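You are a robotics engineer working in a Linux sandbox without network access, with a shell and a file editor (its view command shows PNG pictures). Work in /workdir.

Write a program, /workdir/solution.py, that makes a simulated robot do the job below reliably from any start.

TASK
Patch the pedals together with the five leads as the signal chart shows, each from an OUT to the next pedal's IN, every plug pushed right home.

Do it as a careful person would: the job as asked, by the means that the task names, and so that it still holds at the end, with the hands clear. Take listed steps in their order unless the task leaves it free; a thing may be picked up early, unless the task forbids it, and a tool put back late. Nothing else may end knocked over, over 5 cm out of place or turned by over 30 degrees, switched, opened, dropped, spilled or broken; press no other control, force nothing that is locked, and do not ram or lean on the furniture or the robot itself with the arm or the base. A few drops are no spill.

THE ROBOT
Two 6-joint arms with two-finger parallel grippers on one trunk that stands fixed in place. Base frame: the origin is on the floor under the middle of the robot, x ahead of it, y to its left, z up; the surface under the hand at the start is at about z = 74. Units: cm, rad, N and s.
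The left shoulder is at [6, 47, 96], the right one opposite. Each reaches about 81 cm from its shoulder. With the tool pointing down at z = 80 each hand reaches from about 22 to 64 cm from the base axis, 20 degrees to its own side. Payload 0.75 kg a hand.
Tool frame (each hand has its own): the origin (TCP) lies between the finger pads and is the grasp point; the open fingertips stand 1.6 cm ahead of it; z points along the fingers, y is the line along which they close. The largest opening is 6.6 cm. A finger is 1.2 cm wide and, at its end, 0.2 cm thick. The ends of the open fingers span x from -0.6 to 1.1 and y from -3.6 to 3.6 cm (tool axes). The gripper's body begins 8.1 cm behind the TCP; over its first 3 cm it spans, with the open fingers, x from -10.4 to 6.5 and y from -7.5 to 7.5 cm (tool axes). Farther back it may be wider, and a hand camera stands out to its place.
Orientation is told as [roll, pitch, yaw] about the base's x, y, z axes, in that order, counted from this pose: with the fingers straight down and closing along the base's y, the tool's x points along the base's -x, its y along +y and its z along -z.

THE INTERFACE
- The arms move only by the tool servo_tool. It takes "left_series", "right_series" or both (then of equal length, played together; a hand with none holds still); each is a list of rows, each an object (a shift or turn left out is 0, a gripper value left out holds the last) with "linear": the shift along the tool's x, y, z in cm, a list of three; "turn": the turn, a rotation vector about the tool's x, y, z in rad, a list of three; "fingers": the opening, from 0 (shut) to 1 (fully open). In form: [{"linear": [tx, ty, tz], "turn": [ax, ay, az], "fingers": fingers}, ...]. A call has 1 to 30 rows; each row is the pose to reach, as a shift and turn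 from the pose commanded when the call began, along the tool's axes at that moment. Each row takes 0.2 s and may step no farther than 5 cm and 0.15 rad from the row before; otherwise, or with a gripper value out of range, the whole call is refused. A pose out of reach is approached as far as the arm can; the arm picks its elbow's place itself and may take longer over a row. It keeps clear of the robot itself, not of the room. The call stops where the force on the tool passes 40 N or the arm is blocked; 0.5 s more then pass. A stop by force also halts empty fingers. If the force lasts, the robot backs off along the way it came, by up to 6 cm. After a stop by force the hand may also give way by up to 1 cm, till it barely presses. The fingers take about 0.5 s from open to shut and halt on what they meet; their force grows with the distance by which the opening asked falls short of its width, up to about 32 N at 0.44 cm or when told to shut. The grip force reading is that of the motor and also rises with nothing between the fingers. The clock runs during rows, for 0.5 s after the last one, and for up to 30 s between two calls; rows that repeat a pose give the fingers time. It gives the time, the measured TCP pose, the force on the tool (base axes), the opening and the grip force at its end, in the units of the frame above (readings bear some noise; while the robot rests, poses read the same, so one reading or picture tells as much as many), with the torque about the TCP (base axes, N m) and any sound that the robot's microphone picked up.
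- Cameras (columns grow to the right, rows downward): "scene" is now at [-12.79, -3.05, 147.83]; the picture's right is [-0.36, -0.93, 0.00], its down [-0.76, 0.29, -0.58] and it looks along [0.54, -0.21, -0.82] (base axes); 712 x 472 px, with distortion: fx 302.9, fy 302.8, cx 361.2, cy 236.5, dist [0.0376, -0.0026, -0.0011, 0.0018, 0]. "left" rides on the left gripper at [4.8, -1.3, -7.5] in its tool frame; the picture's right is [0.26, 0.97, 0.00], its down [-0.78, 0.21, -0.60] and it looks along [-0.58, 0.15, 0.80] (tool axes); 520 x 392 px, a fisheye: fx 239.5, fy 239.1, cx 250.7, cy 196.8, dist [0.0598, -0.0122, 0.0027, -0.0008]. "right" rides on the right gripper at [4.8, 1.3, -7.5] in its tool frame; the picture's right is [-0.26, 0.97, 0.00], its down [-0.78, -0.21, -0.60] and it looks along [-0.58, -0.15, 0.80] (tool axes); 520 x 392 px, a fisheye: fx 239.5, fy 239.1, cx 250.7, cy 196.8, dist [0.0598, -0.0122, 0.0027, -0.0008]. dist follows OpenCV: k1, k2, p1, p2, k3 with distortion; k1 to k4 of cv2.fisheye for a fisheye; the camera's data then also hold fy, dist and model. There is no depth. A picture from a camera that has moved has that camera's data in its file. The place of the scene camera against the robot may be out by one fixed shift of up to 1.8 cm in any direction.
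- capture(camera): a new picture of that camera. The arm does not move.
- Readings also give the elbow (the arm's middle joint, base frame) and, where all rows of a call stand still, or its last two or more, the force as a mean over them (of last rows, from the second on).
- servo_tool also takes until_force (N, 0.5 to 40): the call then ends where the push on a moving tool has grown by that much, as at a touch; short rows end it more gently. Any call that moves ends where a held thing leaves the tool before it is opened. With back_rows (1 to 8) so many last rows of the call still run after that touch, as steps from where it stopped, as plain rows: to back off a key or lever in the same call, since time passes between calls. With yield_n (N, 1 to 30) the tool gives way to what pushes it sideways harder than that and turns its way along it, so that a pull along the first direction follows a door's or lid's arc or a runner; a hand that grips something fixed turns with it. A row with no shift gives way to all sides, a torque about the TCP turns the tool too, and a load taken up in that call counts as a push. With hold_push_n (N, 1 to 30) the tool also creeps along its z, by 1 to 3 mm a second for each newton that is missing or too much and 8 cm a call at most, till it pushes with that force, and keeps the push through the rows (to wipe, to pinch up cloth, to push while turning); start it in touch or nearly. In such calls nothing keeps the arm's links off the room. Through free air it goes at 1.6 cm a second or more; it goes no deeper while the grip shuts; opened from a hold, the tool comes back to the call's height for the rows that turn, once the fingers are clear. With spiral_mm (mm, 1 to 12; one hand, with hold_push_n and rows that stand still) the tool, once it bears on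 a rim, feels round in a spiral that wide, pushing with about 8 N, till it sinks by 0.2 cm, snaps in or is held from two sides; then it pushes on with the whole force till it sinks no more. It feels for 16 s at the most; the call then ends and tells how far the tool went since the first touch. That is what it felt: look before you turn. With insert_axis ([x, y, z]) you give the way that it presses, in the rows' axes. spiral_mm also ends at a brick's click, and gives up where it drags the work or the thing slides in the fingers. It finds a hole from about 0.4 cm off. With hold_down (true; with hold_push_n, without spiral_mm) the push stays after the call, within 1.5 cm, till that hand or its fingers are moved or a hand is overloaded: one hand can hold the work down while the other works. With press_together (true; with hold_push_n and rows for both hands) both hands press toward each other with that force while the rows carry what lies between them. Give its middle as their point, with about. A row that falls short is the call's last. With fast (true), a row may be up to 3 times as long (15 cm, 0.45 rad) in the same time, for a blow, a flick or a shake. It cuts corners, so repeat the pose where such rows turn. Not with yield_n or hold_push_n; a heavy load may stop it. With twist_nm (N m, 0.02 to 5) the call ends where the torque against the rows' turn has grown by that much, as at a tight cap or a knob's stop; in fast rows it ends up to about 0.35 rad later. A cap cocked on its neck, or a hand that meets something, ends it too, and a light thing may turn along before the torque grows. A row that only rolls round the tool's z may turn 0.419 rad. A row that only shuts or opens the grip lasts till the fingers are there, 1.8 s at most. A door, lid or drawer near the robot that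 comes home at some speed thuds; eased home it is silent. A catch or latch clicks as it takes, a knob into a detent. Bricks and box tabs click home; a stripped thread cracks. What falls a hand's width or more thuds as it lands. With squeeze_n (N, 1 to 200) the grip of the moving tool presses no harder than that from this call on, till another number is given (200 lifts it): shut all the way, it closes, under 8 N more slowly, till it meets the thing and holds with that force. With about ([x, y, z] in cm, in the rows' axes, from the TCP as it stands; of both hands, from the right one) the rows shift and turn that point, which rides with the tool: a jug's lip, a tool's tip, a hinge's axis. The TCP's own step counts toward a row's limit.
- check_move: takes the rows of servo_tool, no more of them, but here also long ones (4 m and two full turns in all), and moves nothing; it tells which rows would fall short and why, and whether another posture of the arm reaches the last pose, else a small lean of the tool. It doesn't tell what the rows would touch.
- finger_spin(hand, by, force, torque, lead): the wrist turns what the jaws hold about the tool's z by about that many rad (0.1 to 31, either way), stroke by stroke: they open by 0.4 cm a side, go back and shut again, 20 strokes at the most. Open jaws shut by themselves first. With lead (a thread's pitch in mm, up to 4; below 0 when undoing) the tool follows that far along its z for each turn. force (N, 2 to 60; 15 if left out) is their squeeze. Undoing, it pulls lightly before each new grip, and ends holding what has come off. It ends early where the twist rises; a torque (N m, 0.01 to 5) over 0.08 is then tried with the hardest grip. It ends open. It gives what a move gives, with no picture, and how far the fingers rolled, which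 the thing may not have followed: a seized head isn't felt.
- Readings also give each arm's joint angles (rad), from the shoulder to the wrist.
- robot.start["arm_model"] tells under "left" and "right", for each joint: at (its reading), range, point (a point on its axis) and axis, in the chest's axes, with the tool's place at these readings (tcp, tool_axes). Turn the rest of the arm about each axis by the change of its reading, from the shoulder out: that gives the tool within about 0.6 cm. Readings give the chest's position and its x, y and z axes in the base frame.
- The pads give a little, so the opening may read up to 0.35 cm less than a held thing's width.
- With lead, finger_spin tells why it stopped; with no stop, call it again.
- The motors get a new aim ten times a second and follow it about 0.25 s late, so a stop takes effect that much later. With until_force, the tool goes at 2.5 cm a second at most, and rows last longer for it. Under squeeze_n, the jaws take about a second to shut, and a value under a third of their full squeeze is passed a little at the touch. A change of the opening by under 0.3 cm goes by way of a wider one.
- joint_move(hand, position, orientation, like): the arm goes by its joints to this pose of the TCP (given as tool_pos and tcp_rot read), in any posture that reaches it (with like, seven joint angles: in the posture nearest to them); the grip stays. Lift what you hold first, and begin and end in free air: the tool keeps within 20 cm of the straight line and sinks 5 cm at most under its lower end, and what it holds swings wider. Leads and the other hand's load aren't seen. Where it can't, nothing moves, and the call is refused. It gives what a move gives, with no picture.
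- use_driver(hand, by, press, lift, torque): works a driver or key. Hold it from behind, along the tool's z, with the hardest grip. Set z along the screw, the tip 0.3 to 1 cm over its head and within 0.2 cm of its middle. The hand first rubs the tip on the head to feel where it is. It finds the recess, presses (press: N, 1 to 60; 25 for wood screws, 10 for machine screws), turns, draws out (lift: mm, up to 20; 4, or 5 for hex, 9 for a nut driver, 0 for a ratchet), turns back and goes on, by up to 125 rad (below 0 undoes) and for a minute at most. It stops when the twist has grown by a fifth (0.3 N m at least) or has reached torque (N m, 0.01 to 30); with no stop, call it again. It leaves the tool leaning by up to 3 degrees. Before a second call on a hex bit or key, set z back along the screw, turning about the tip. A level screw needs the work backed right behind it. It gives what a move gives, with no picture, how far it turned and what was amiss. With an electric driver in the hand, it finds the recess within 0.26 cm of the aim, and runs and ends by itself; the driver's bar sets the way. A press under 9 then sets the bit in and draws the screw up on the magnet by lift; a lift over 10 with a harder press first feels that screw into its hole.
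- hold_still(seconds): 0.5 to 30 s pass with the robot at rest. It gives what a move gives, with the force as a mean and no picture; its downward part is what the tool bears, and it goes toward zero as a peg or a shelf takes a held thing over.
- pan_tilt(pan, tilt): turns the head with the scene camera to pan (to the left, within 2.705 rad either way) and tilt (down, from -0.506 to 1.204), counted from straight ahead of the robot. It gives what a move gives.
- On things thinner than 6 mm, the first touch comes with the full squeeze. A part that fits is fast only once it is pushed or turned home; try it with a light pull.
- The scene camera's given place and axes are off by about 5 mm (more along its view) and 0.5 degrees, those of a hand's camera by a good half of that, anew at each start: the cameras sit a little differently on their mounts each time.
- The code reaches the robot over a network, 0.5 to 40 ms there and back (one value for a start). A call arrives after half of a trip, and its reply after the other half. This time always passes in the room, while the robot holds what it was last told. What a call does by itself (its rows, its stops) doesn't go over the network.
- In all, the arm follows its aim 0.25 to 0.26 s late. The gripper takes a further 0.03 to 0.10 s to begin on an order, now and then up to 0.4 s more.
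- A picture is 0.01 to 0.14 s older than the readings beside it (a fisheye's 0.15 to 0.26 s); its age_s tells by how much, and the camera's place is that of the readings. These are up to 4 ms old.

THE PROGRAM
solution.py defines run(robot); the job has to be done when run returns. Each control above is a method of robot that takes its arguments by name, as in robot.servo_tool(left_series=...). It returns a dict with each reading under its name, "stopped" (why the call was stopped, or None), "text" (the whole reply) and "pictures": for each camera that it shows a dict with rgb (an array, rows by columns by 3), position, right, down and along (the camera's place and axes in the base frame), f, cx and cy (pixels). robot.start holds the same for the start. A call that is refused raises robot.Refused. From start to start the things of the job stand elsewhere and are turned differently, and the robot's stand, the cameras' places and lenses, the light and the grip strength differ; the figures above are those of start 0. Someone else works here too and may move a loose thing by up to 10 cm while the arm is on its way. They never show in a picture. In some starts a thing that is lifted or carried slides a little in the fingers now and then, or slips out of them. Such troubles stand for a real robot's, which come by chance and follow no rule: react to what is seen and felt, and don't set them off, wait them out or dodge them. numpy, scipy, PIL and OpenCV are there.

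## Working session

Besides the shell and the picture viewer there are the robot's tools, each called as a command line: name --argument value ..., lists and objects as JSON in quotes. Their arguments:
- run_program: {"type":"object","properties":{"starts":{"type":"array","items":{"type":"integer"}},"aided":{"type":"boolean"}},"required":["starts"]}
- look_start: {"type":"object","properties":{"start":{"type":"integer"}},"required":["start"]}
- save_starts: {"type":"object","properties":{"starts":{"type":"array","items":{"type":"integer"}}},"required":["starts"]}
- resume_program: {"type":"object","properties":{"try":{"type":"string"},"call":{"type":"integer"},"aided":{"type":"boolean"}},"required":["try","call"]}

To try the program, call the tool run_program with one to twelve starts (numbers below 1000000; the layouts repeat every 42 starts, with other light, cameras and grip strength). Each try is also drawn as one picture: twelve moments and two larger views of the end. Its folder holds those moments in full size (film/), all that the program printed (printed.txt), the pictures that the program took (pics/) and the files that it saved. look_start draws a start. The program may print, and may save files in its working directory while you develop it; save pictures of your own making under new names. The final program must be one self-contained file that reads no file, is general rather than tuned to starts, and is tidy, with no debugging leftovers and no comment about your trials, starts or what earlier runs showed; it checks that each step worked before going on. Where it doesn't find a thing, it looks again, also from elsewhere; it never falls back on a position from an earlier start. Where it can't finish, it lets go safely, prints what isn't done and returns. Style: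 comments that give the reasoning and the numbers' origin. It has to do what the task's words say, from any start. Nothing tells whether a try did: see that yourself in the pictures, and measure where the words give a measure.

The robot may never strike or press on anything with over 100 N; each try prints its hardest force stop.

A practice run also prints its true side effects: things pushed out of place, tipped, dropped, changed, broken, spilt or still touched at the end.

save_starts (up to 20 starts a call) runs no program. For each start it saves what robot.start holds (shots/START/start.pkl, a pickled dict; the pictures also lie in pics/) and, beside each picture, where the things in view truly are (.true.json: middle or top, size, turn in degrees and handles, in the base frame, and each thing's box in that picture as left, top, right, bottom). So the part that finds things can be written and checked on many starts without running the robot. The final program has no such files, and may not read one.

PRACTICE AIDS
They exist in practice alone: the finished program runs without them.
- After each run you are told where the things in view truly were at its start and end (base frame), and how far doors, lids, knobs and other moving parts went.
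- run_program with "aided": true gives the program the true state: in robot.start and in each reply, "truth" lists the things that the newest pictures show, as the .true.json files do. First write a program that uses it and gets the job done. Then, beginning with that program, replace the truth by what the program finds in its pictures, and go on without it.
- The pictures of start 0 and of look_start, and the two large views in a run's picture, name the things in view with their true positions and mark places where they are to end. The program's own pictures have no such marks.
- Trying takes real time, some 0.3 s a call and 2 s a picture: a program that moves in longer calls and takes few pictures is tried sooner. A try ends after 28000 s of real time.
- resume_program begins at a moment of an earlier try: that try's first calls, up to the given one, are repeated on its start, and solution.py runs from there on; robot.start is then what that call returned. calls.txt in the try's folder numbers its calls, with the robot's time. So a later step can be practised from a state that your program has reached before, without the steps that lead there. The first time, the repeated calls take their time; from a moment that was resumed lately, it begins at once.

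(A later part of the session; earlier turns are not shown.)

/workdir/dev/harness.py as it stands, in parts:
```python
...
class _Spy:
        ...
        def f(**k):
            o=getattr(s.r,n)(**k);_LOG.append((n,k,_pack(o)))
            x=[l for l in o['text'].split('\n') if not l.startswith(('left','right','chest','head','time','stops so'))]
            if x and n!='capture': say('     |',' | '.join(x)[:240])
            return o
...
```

View /tmp/m482_0.png

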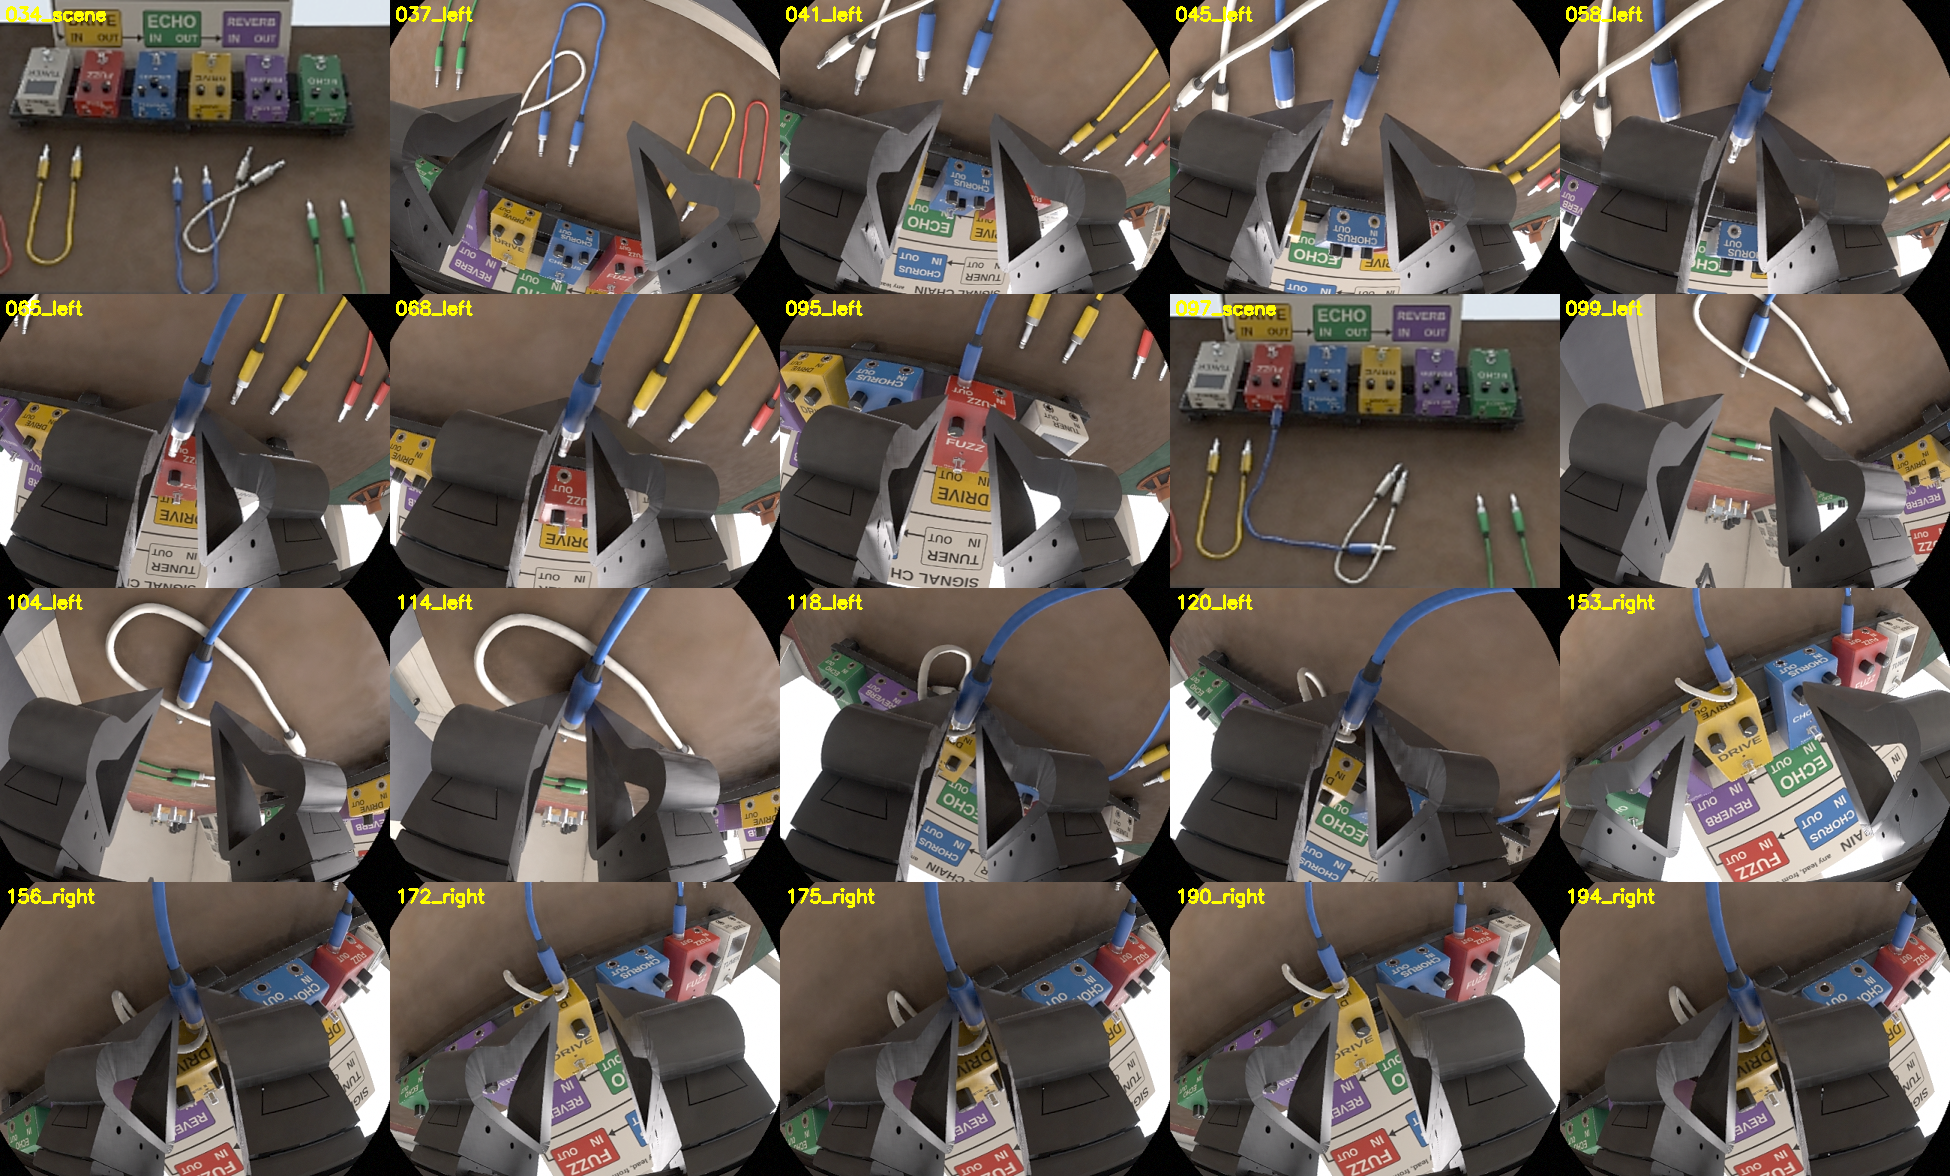

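```bash
cd /workdir && cat dev/harness.py dev/build.sh dev/final.sh dev/ed.py; python - <<'E'
import glob,cv2,numpy as np
fs=sorted(glob.glob('runs/045_start482/pics/*.png'))
sel=[f for f in fs if int(f.split('/')[-1][:3]) in (214,262) or 654<=int(f.split('/')[-1][:3])<=700][:20]
def tile(f):
    im=cv2.imread(f)
    if 'scene' in f: im=im[150:310,250:463]
    im=cv2.resize(im,(390,294),interpolation=cv2.INTER_CUBIC)
    im=np.clip(255*(im/255.)**.7,0,255).astype(np.uint8)
    cv2.putText(im,f.split('/')[-1][:-4],(5,20),0,.6,(0,255,255),2);return im
t=[tile(f) for f in sel]
while len(t)%5: t.append(0*t[0])
cv2.imwrite('/tmp/m482_b.png',np.vstack([np.hstack(t[i:i+5]) for i in range(0,len(t),5)]))
E
sed -n 790,904p solution.py; sed -n 420,470p solution.py
```

```text
import pickle as _pk, time as _tm, traceback as _tb
np.set_printoptions(suppress=True,linewidth=300,precision=2)
_LOG=[];_F=[]
def say(*a):
    if not _F:_F.append(open('say.txt','w'))
    print(len(_LOG)-1,*a,file=_F[0],flush=True)
import sys as _sys
def caller(): return _sys._getframe(2).f_code.co_name+' '+_sys._getframe(3).f_code.co_name
def note(**k): _LOG[-1][2].setdefault('notes',[]).append(_pk.loads(_pk.dumps(k)))
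def truth(name):
    for n,k,o in _LOG[::-1]:
        P=[x for x in o.get('truth') or [] if x['name']==name]
        if P: return [(*x['centre'],x.get('yaw',0)+90,x.get('tilt') or 0) for x in P]
def true_miss(lead,y):
    if not truth('pedalboard'): return ''
    B=truth('pedalboard')[0];a=np.radians(B[3]);J=np.r_[B[:2],78.6]-6*ahead(a)+y*leftward(a)
    P=min(truth(lead+' plug') or [(0,0,0,0,0)],key=lambda x:np.linalg.norm(x[:3]-J+2*ahead(a)));h=wrapped(2*(np.radians(P[3])-a))/2
    tip=P[:3]+3.5*ahead(a+h)+3.5*UP*np.radians(P[4]-90)*TS;d=tip-J
    return 'd %.2f l %.2f v %.2f yaw %.0f tilt %d'%(d@ahead(a),d@leftward(a),d[2],np.degrees(h),P[4])
TS=-1
def _pack(o):
    o=dict(o)
    if o.get('pictures'): o['pictures']={c:{**{k:v for k,v in p.items() if k!='rgb'},'png':cv2.imencode('.png',p['rgb'])[1]} for c,p in o['pictures'].items()}
    return o
class _Spy:
    def __init__(s,r): s.r=r;s.start=r.start;s.Refused=r.Refused;_LOG.append(('start',{},_pack(r.start)))
    def __getattr__(s,n):
        def f(**k):
            o=getattr(s.r,n)(**k);_LOG.append((n,k,_pack(o)))
            x=[l for l in o['text'].split('\n') if not l.startswith(('left','right','chest','head','time','stops so'))]
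            if x and n!='capture': say('     |',' | '.join(x)[:240])
            return o
        return f
_run=run
def run(robot):
    try:_run(_Spy(robot))
    except Exception: say(_tb.format_exc());raise
    finally:_pk.dump(_LOG,open('log.pkl','wb'))
cd /workdir; cat src/*.py $1 dev/harness.py > solution.py; python3 -c "import ast;ast.parse(open(\"solution.py\").read())"
cd /workdir && cat src/*.py | grep -v '#D$' > ${1:-solution.py}
def edit(p,*pairs):
    s=open(p).read()
    for a,b in pairs:
        assert s.count(a)==1,(p,a,s.count(a))
        s=s.replace(a,b)
    open(p,'w').write(s)
        return place - wrist * max(1 - self.REACH / np.linalg.norm(wrist), 0), axes

    def strain(self, place, axes, easy):
        """A cost for a pose: the arm rubs hard once it is stretched farther than easy, its wrist turns
        wildly as the tool lines up with the forearm, and its last joint ends at 3.05."""
        stretch = np.linalg.norm(self.wrist(place, axes))
        if stretch > self.REACH - 1:
            return OUT_OF_REACH + stretch
        joints, missing = self.inverse(place - self.base_error, axes, self.zero)
        excess = np.maximum([stretch - easy, .4 - joints[4], abs(joints[5]) - 2.5], 0)
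        return excess ** 2 @ (.1, 100, 50) + OUT_OF_REACH * (missing > .1)

    def bands(self, joints):
        """The friction bands in this posture. The shoulder sags and rubs more the farther the wrist is out."""
        out = np.linalg.norm(self.wrist(*self.pose(joints))[:2]) - 40
        return self.band + np.outer([0, out, 0, 0, 0, 0], (-.00048, .0004))

    def slack(self):
        """The command that just bears the arm's weight where it stands. The robot falls back on it after a stop."""
        joints = self.joints()
        return self.forward(joints + self.bands(joints)[:, 0])[:2]

    def play(self, commands, opening=None):
        """Send poses as rows, 30 to a call, with more put between where a step nears a row's 5 cm or 0.15 rad."""
        poses, (last, last_axes) = [], self.command
        for place, axes in commands:
            turn = turn_of(axes @ last_axes.T)
            count = int(max(np.linalg.norm(place - last) / 4.8, np.linalg.norm(turn) / .14)) + 1
            poses += [(last + (place - last) * k / count, turned(turn * k / count) @ last_axes)
                      for k in range(1, count + 1)]
            last, last_axes = place, axes
        for first in range(0, len(poses), 30):
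            origin, frame = self.command
            rows = [{'linear': ((place - origin) @ frame).tolist(), 'turn': turn_of(frame.T @ axes).tolist()}
                    for place, axes in poses[first:first + 30]]
            if opening is not None:
                rows[0]['fingers'] = min(opening / FULL_OPENING, 1.)
            reply = self.job.call('servo_tool', **{f'{self.name}_series': rows})
            self.command = poses[first:first + 30][-1]
            if reply['stopped'] or 'commanded pose is now' in reply['text']:
                self.command = self.slack()
            if reply['stopped']:
                break
        return reply

    def fingers(self, opening):
        return self.play([self.command] * 4, opening)

    def go(self, place, axes=None, via=(), speed=3., opening=None, free=True):
        """Move along straight lines through the poses in via, at speed cm a row, easing out at the end.

        A free move is one that should touch nothing.
        """
        start = self.joints()
        last, last_axes = self.pose(start)
        axes = last_axes if axes is None else axes
        path, legs = [], list(via) + [(np.asarray(place, float), axes)]
        # The bands change with the posture, so what was learnt counts for less after a long move.
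        self.band_doubt += np.diag([1.5e-4, .5e-4]) ** 2 * (4 + np.sum((legs[-1][0] - last) ** 2))
        for number, (goal, goal_axes) in enumerate(legs, 1):
            turn = turn_of(goal_axes @ last_axes.T)
            if abs(start[5]) > 1.5 and np.sign(start[5]) * turn @ self.forward(start)[2][3:, 5] > 2:
                turn *= 1 - 2 * np.pi / np.linalg.norm(turn)  # the short way round leads into the last joint's end
            length = max(np.linalg.norm(goal - last), 30 * np.linalg.norm(turn), 1e-6)
            left = [0.]
            while left[-1] < length:
                left.append(left[-1] + (min(speed, .2 + .8 * left[-1]) if number == len(legs) else speed))
            for share in 1 - np.array(left[-2::-1]) / left[-1]:
                path.append(self.within_reach(last + (goal - last) * share, turned(turn * share) @ last_axes))
            last, last_axes = goal, goal_axes

        # A joint that has to move is commanded to the near edge of its band, less the doubt about that
        # edge: falling short is put right by a small push more, whereas going back costs the whole band.
        joints, since, commands = start, start.copy(), []
        aim, way, travel = self.inverse(*self.command, start)[0], np.zeros(6), np.zeros(6)
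        for pose in path:
            joints = self.joints_for(*pose, joints)
            bands = self.bands(joints)
            for j in np.flatnonzero(np.abs(joints - since) > np.array([.6, .6, .8, 1.5, 1.5, 3]) / 1000):
                change = joints[j] - since[j]
                travel[j] = abs(change) + (travel[j] if change * way[j] > 0 else 0)
                way[j], since[j] = np.sign(change), joints[j]
                edge = np.array([1, way[j]])
                aim[j] = joints[j] + edge @ bands[j] - .4 * way[j] * np.sqrt(edge @ self.band_doubt[j] @ edge)
            commands.append(self.forward(aim)[:2])
        reply = self.play(commands + commands[-1:], opening)
        if free and reply['stopped']:
            raise Trouble(f"the {self.name} arm was stopped: {reply['stopped']}")
        if free and np.linalg.norm(self.pose()[0] - path[-1][0]) > 2.5:
            self.command = self.slack()  # a command out of reach is dropped for the pose that the arm got to
            raise Trouble(f'the {self.name} arm did not get to where it was sent')
        if free:
            end = self.joints()
            # Where two wrist axes nearly line up, the readings hardly tell their angles apart.
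            noise = .02 * np.linalg.norm(np.linalg.pinv(self.LEVERS[:, None] * self.forward(end)[2], 1e-4), axis=1)
            for j in np.flatnonzero(way):
                direct = abs(travel[j] - abs(since[j] - start[j])) < 1e-4
                if direct or travel[j] > .015:  # else it may not have crossed its band since it turned back
                    stuck = direct and way[j] * (end[j] - start[j]) < .0004
                    surprise = aim[j] - end[j] + .002 * way[j] * stuck - bands[j] @ (1, way[j])
                    if not stuck or surprise * way[j] > 0:
                        self.learn(j, way[j], surprise, noise[j])
        return reply

    def learn(self, joint, way, surprise, noise):
        """One Kalman step for a joint's friction band, from how much more it trailed than was expected."""
        edge, doubt = np.array([1, way]), self.band_doubt[joint]
        gain = doubt @ edge / (edge @ doubt @ edge + noise ** 2)
        sag, friction = self.SAG[joint], self.FRICTION[joint]
        self.band[joint] = np.clip(self.band[joint] + gain * surprise, (sag - .02, .5 * friction),
                                   (sag + .02, 1.8 * friction))
        doubt -= np.outer(gain, edge @ doubt)

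    def pressing(self, place, axes, way, force, at):
        """The command for a pose reached along way, with a force borne at an offset from the tool."""
    def offset(jack):
        return (2.5 - jack // 2) * PEDAL_PITCH + JACK_SIDE * (1 - 2 * (jack % 2))

    def jack(self, jack):
        return self.pose[:3] + self.offset(jack) * leftward(self.pose[3])

    def local(self, points):
        """Points as (past the jacks, to the left, above them)."""
        return (points - self.pose[:3]) @ np.array([ahead(self.pose[3]), leftward(self.pose[3]), UP]).T

    def covers(self, point):
        depth, left, _ = self.local(point)
        return -1 < depth < BOARD_DEPTH and abs(left) < BOARD_LENGTH / 2

    def corners(self, margin=0.):
        half = BOARD_LENGTH / 2 + margin
        box = grid((-margin, BOARD_DEPTH + margin), (-half, half), (-JACK_HEIGHT, PEDAL_TOP + .1))
        return laid(self.pose, box)[0]

    def plug(self, jack, depth=HOME_DEPTH, left=0., up=0.):
        """The pose of a plug whose tip is this deep in a jack, and so much to its left and above it."""
        return np.r_[laid(self.pose, np.array([[depth - TIP, self.offset(jack) + left, up]]))[0, 0], self.pose[3]]

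    def name(self, jack):
        return f"{self.pedals[jack // 2]} {('IN', 'OUT')[jack % 2]}"


def match_board(view, board):
    """The board near a rough pose, as the head camera sees its pedals' faces and tops: (board, score)."""
    points, paints = [], []
    # Up the face and back along the top. A pedal is 6.8 wide and ends 0.9 under its jacks; the rest is black.
    profile = [(.2, b, b > -.9) for b in span(-2.1, 2.7, .6)] + [(a, PEDAL_TOP, True) for a in span(1, 10, 1.5)]
    for (depth, height, painted), aside in itertools.product(profile, span(-27.6, 27.6, .4)):
        pedal = int(np.clip(3 - aside / PEDAL_PITCH, 0, 5))
        inside = abs(aside - (2.5 - pedal) * PEDAL_PITCH) < 3.4
        points.append((depth, aside, height))
        paints.append(PEDALS[board.pedals[pedal]] if painted and inside else RUBBER)
    points, template = np.array(points), tint(paints)
    shifts = span(-3, 3, 1.5)
    pose, score = climb(lambda poses: likeness(view.sample(laid(poses, points)), template),
                        board.pose + grid(shifts, shifts, [0], span(-.09, .09, .06)), (.5, .5, .8, .016), 4)
    return Board(pose, board.pedals), score


def follow_board(view, board, first_view, first_board, reach):
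    """Where the pedals' tops have got to since the first picture: (board, score). No lead hides them."""
    points = grid(span(-.2, BOARD_DEPTH, .6), span(-BOARD_LENGTH / 2, BOARD_LENGTH / 2, .6), [PEDAL_TOP])
    template = first_view.sample(laid(first_board.pose, points))[0, :, :3]
    shifts = span(-reach, reach, 1.5)
    pose, score = climb(lambda poses: likeness(view.sample(laid(poses, points)), template),
                        board.pose + grid(shifts, shifts, [0], span(-reach, reach, 2) * .03), (.5, .5, 0, .016), 5)
```

View /tmp/m482_b.png

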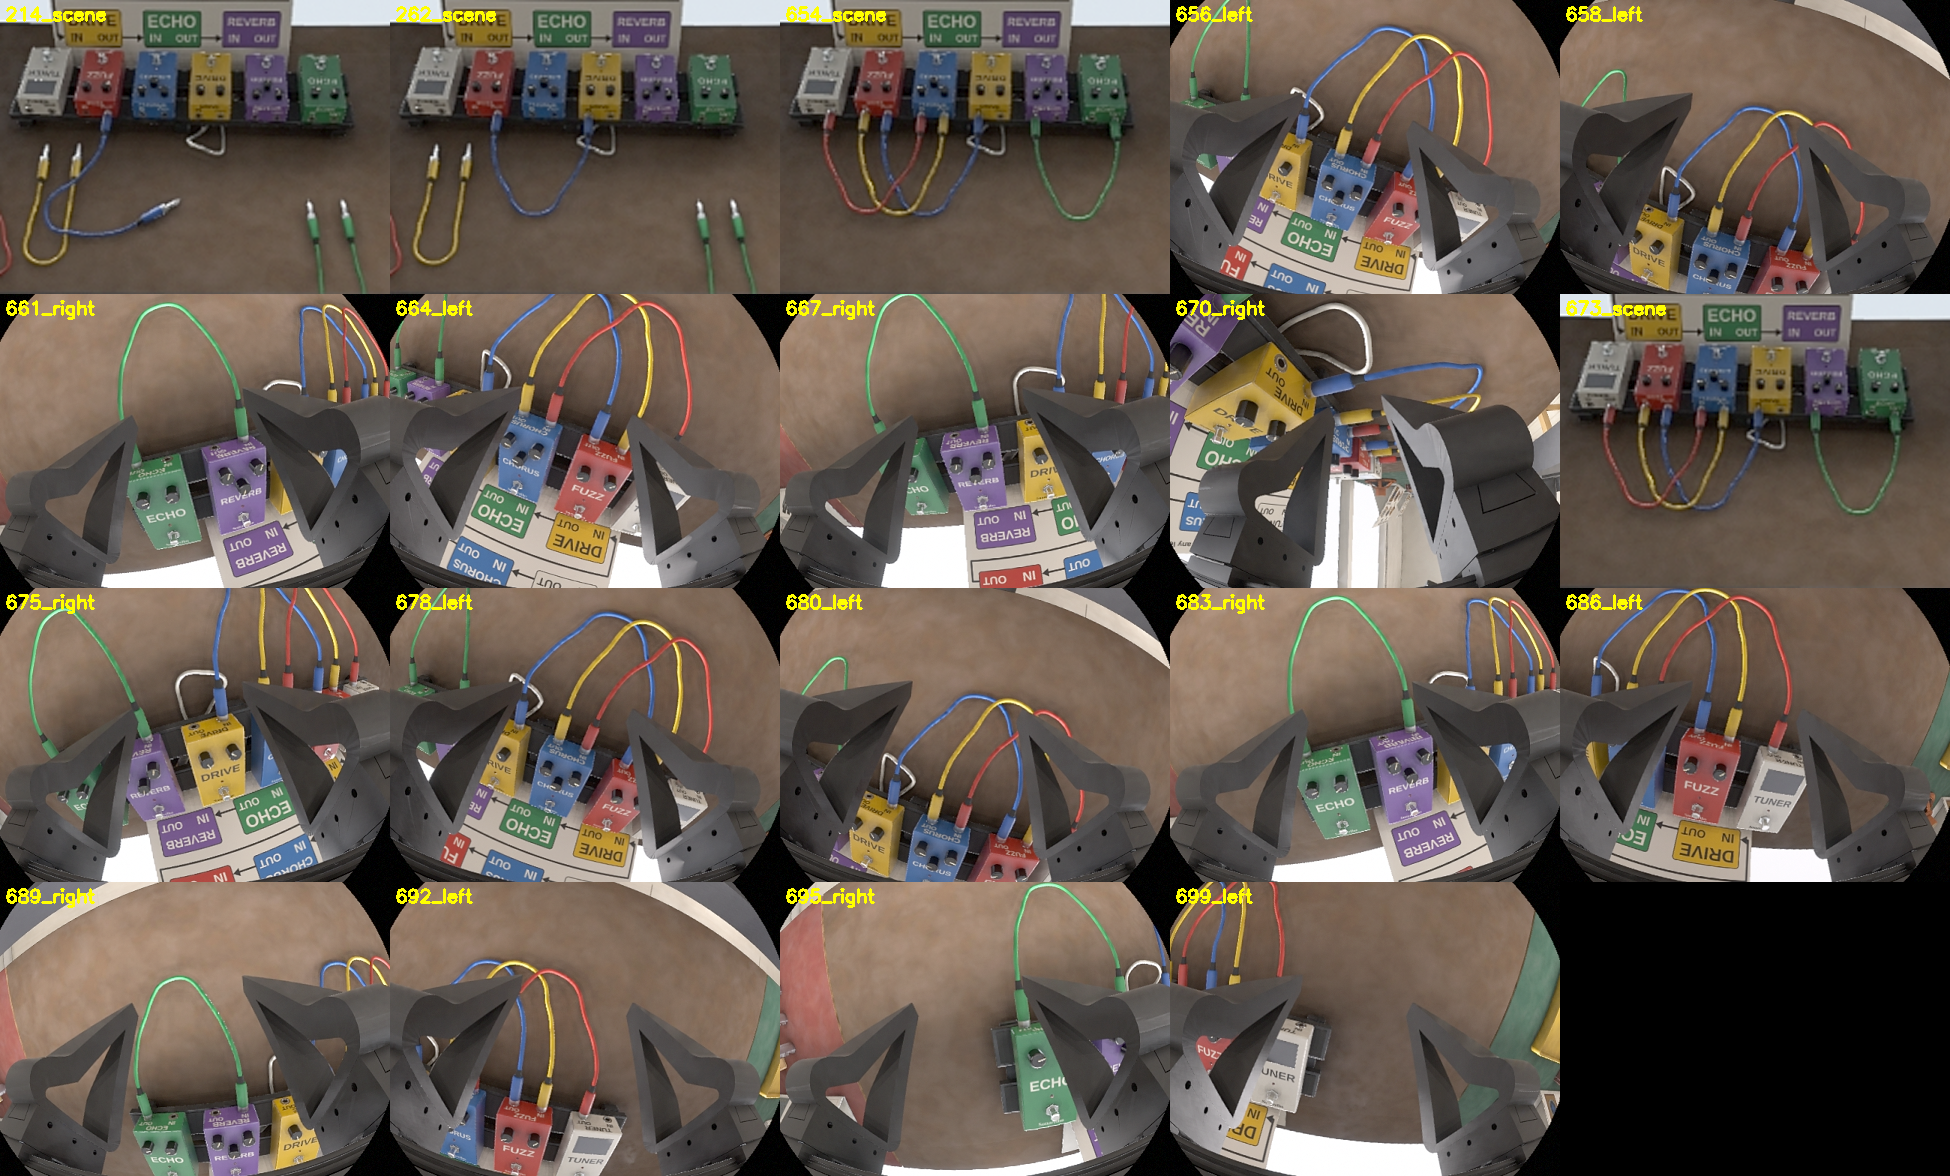

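save_starts --starts '[482]'

```text
shots/482: start.pkl, pics/000_scene.true.json, pics/000_right.true.json, pics/000_left.true.json
```

```bash
cd /workdir && cp solution.py dev/solution_v9.py && cat dev/lib.py && ls src && grep -n '#D$' src/e_job.py | head -50 && grep -n 'def free_grip' src/*.py && python - <<'E'
import glob
caps=[l.split() for l in open('runs/045_start482/calls.txt') if 'capture' in l]
fs=[f for f in sorted(glob.glob('runs/045_start482/pics/*.png')) if '/000_' not in f]
print(len(caps),len(fs))
for c,f in zip(caps,fs):
    if 'scene' in f: print(c[0],c[1],f.split('/')[-1])
E
```

```text
import glob,sys,pickle,json,time
sys.path.insert(0,'/workdir/dev')
for f in sorted(glob.glob('/workdir/src/*.py')): exec(compile(open(f).read(),f,'exec'))
from mont import mont
from data import load
np.set_printoptions(linewidth=220,suppress=True,precision=2)
def true_board(T):
    pb=next((x for x in T if x['name']=='pedalboard'),None)
    if pb is None: return None
    a=np.radians(pb['yaw']+90);c=np.array(pb['centre'])-6*ahead(a);return np.r_[c[:2],78.6,a]
def true_plugs(T,lead): return [np.r_[x['centre'],np.radians(x['yaw']+90)] for x in T if x['name']==lead+' plug']
def shot(s,c):
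    st=pickle.load(open(f'/workdir/shots/{s}/start.pkl','rb'))
    return st['pictures'][c],json.load(open(glob.glob(f'/workdir/shots/{s}/pics/*{c}.true.json')[0]))['things'],st
say=lambda *a:None
class FakeJob:pass
def unpack(o):
    for p in (o.get('pictures') or {}).values():
        if 'png' in p: p['rgb']=cv2.imdecode(p.pop('png'),1)
    return o
def to_frame(tb,b,q):
    "true pose -> frame in which the board stands at b"
    l=Board(tb,None).local(q[:3]);return np.r_[laid(b,l[None])[0,0],q[3]-tb[3]+b[3]]
def replay(run,i):
    "a Job with calibrated arms as at call i"
    L=pickle.load(open(f'/workdir/runs/{run}/log.pkl','rb'))
    class R: start=unpack(L[0][2])
    J=Job(R)
    import re
    for l in open(f'/workdir/runs/{run}/say.txt'):
        if ' calibrated ' in l and int(l.split()[0])<=i:
            a=J.arms[0 if 'left' in l else 1];v=[np.array(x.split(),float) for x in re.findall(r'\[(.*?)\]',l)]
            a.joint_error,a.base_error,a.camera_shift=np.radians(v[0]),v[1],v[2]
    J.reply=next(o for n,k,o in L[i::-1] if 'left_tool_pos' in o)
    return J,L
def noted(L,i):
    o=unpack(L[i][2]);p=list(o['pictures'].values())[0];v=View(p);n=o['notes'][0];v.eye,v.axes=n['eye'],n['axes']
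    if 'mask' in n: v.image[...,3]=np.unpackbits(n['mask']).reshape(v.image.shape[:2])
    return v,n
def strip(run,idx,out='tmp/a.png',cols=3,scale=.9,crop=None):
    L=pickle.load(open(f'/workdir/runs/{run}/log.pkl','rb'));ims=[];lab=[]
    for i in idx:
        if L[i][0]!='capture': continue
        v,n=noted(L,i);im=v.lens['rgb'][...,::-1].copy()
        if n['tag']=='scene': im=cv2.resize(im[180:311,270:444],(520,392),interpolation=cv2.INTER_CUBIC)
        ims.append(im);lab.append(f"{i} {n['tag']}")
    mont(ims,out,cols,scale,crop,labels=lab)
def multi(sel,out='tmp/a.png',cols=4,scale=.75,only=None):
    ims=[];lab=[]
    for run,idx in sel:
        L=pickle.load(open(f'/workdir/runs/{run}/log.pkl','rb'))
        for i in idx:
            if i>=len(L) or L[i][0]!='capture' or 'notes' not in L[i][2]: continue
            if only and not L[i][2]['notes'][0]['tag'].startswith(only): continue
            v,n=noted(L,i);im=v.lens['rgb'][...,::-1].copy()
            if n['tag']=='scene': im=cv2.resize(im[170:334,240:458],(520,392),interpolation=cv2.INTER_CUBIC)
            ims.append(im);lab.append(f"{run[9:]}:{i} {n['tag']}")
    mont(ims,out,cols,scale,None,labels=lab)
a_head.py
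b_vision.py
c_arm.py
d_plan.py
e_job.py
60:        note(tag=caller(), eye=view.eye, axes=view.axes, board=self.board.pose, pose=arm.pose(), mask=np.packbits(view.image[..., 3] > 0), grip=self.grip and self.grip.pose())  #D
66:        note(tag='scene', eye=view.eye, axes=view.axes)  #D
132:        say('calibrated', arm.name, np.degrees(arm.joint_error), arm.base_error, arm.camera_shift, miss)  #D
154:                say('board', round(score, 2), board.pose - self.first_sight[1].pose, truth('pedalboard'))  #D
194:                say('  seen', lead, pose, round(score, 2))  #D
239:                say('CROSS', pair, [(u, p.round(1)) for u, l, p in found if {u, l} == {*pair}])  #D
247:        say('SEARCH', leads, spot, list(plugs))  #D
258:                    say('PARTNER', lead, known, pose, truth(lead + ' plug'))  #D
260:        say('PARTNER', lead, known, 'NONE', truth(lead + ' plug'))  #D
283:            say('  rings', [k for k in jacks if k not in filled], [k for k in jacks if k in filled], 'moved', self.board.pose - before.pose, *(['DROPPED', set(rings) - jacks] * (set(rings) != jacks)))  #D
327:        say('choose', [(float(round(c[0], 1)), c[1].name, np.degrees(c[2:]).round()) for c in sorted(choices, key=lambda c: c[0])[:1]])  #D
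349:        say('  held', arm.get('opening'), change, round(score, 2), truth(lead + ' plug'))  #D
375:        say('  touch %.2f usual %.2f' % (height, usual))  #D
399:        say('  hover', pose, round(score, 2))  #D
407:            say('DRAW OUT', handle, self.crowding(*over(0, GRIP)), self.crowding(*over(0, handle)))  #D
418:            say('  LOW AGAIN', pose - aimed)  #D
421:        say('  low', pose, round(score, 2), 'grip', along, opening)  #D
463:        self.overview()  #D
467:        self.overview()  #D
472:        self.overview()  #D
493:        say('LAY DOWN', grip.lead, pose)  #D
523:        say('  in hand %.2f nod %.2f score %.2f' % (slide, nod, score), 'SLID' * bool(abs(slide) > .17 or abs(nod) > .045))  #D
555:            say('  push %.0f depth %.2f' % (force, depth), 'off', self.board.local(arm.pose()[0] - place + self.board.pose[:3])[1:], 'rot', np.degrees(turn_of(arm.pose()[1] @ axes.T)).round(1), np.round(arm.get('force')), 'TRUE', true_miss(grip.lead, self.board.offset(jack)))  #D
579:            say('  pull %.0f depth %.2f' % (force, self.tip_depth(jack)), np.round(grip.arm.get('force')), 'TRUE', true_miss(grip.lead, self.board.offset(jack)))  #D
614:            say('  aim', left, up, self.board.local(self.grip.pose()[:3] + TIP * ahead(self.grip.pose()[3])) - (0, self.board.offset(jack), 0), 'TRUE', true_miss(self.grip.lead, self.board.offset(jack)))  #D
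617:            say('RIM')  #D
636:                say('  seat', jack, change, round(score, 2), 'TRUE', true_miss(lead, self.board.offset(jack)))  #D
667:            say('NOT HOME', jack, depth)  #D
697:        say('RESULT', lead, jack)  #D
703:        say('START OVER', jack)  #D
751:                    print(len(troubles), 'troubles')  #D
756:                say('TROUBLE', trouble)  #D
src/b_vision.py:313:def free_grip(view, pose, failed):
224 224
4 7.4 005_scene.png
27 39.3 033_scene.png
28 39.3 034_scene.png
79 121.3 097_scene.png
182 275.0 214_scene.png
226 345.0 262_scene.png
276 421.2 315_scene.png
321 485.3 362_scene.png
332 512.1 374_scene.png
378 579.7 422_scene.png
421 639.9 466_scene.png
465 700.4 511_scene.png
507 760.1 554_scene.png
555 853.3 604_scene.png
603 946.9 654_scene.png
622 990.5 673_scene.png
673 1092.4 725_scene.png
688 1123.7 740_scene.png
697 1145.7 749_scene.png
748 1247.1 801_scene.png
757 1269.5 810_scene.png
780 1323.3 833_scene.png
831 1424.3 885_scene.png
842 1452.8 896_scene.png
```

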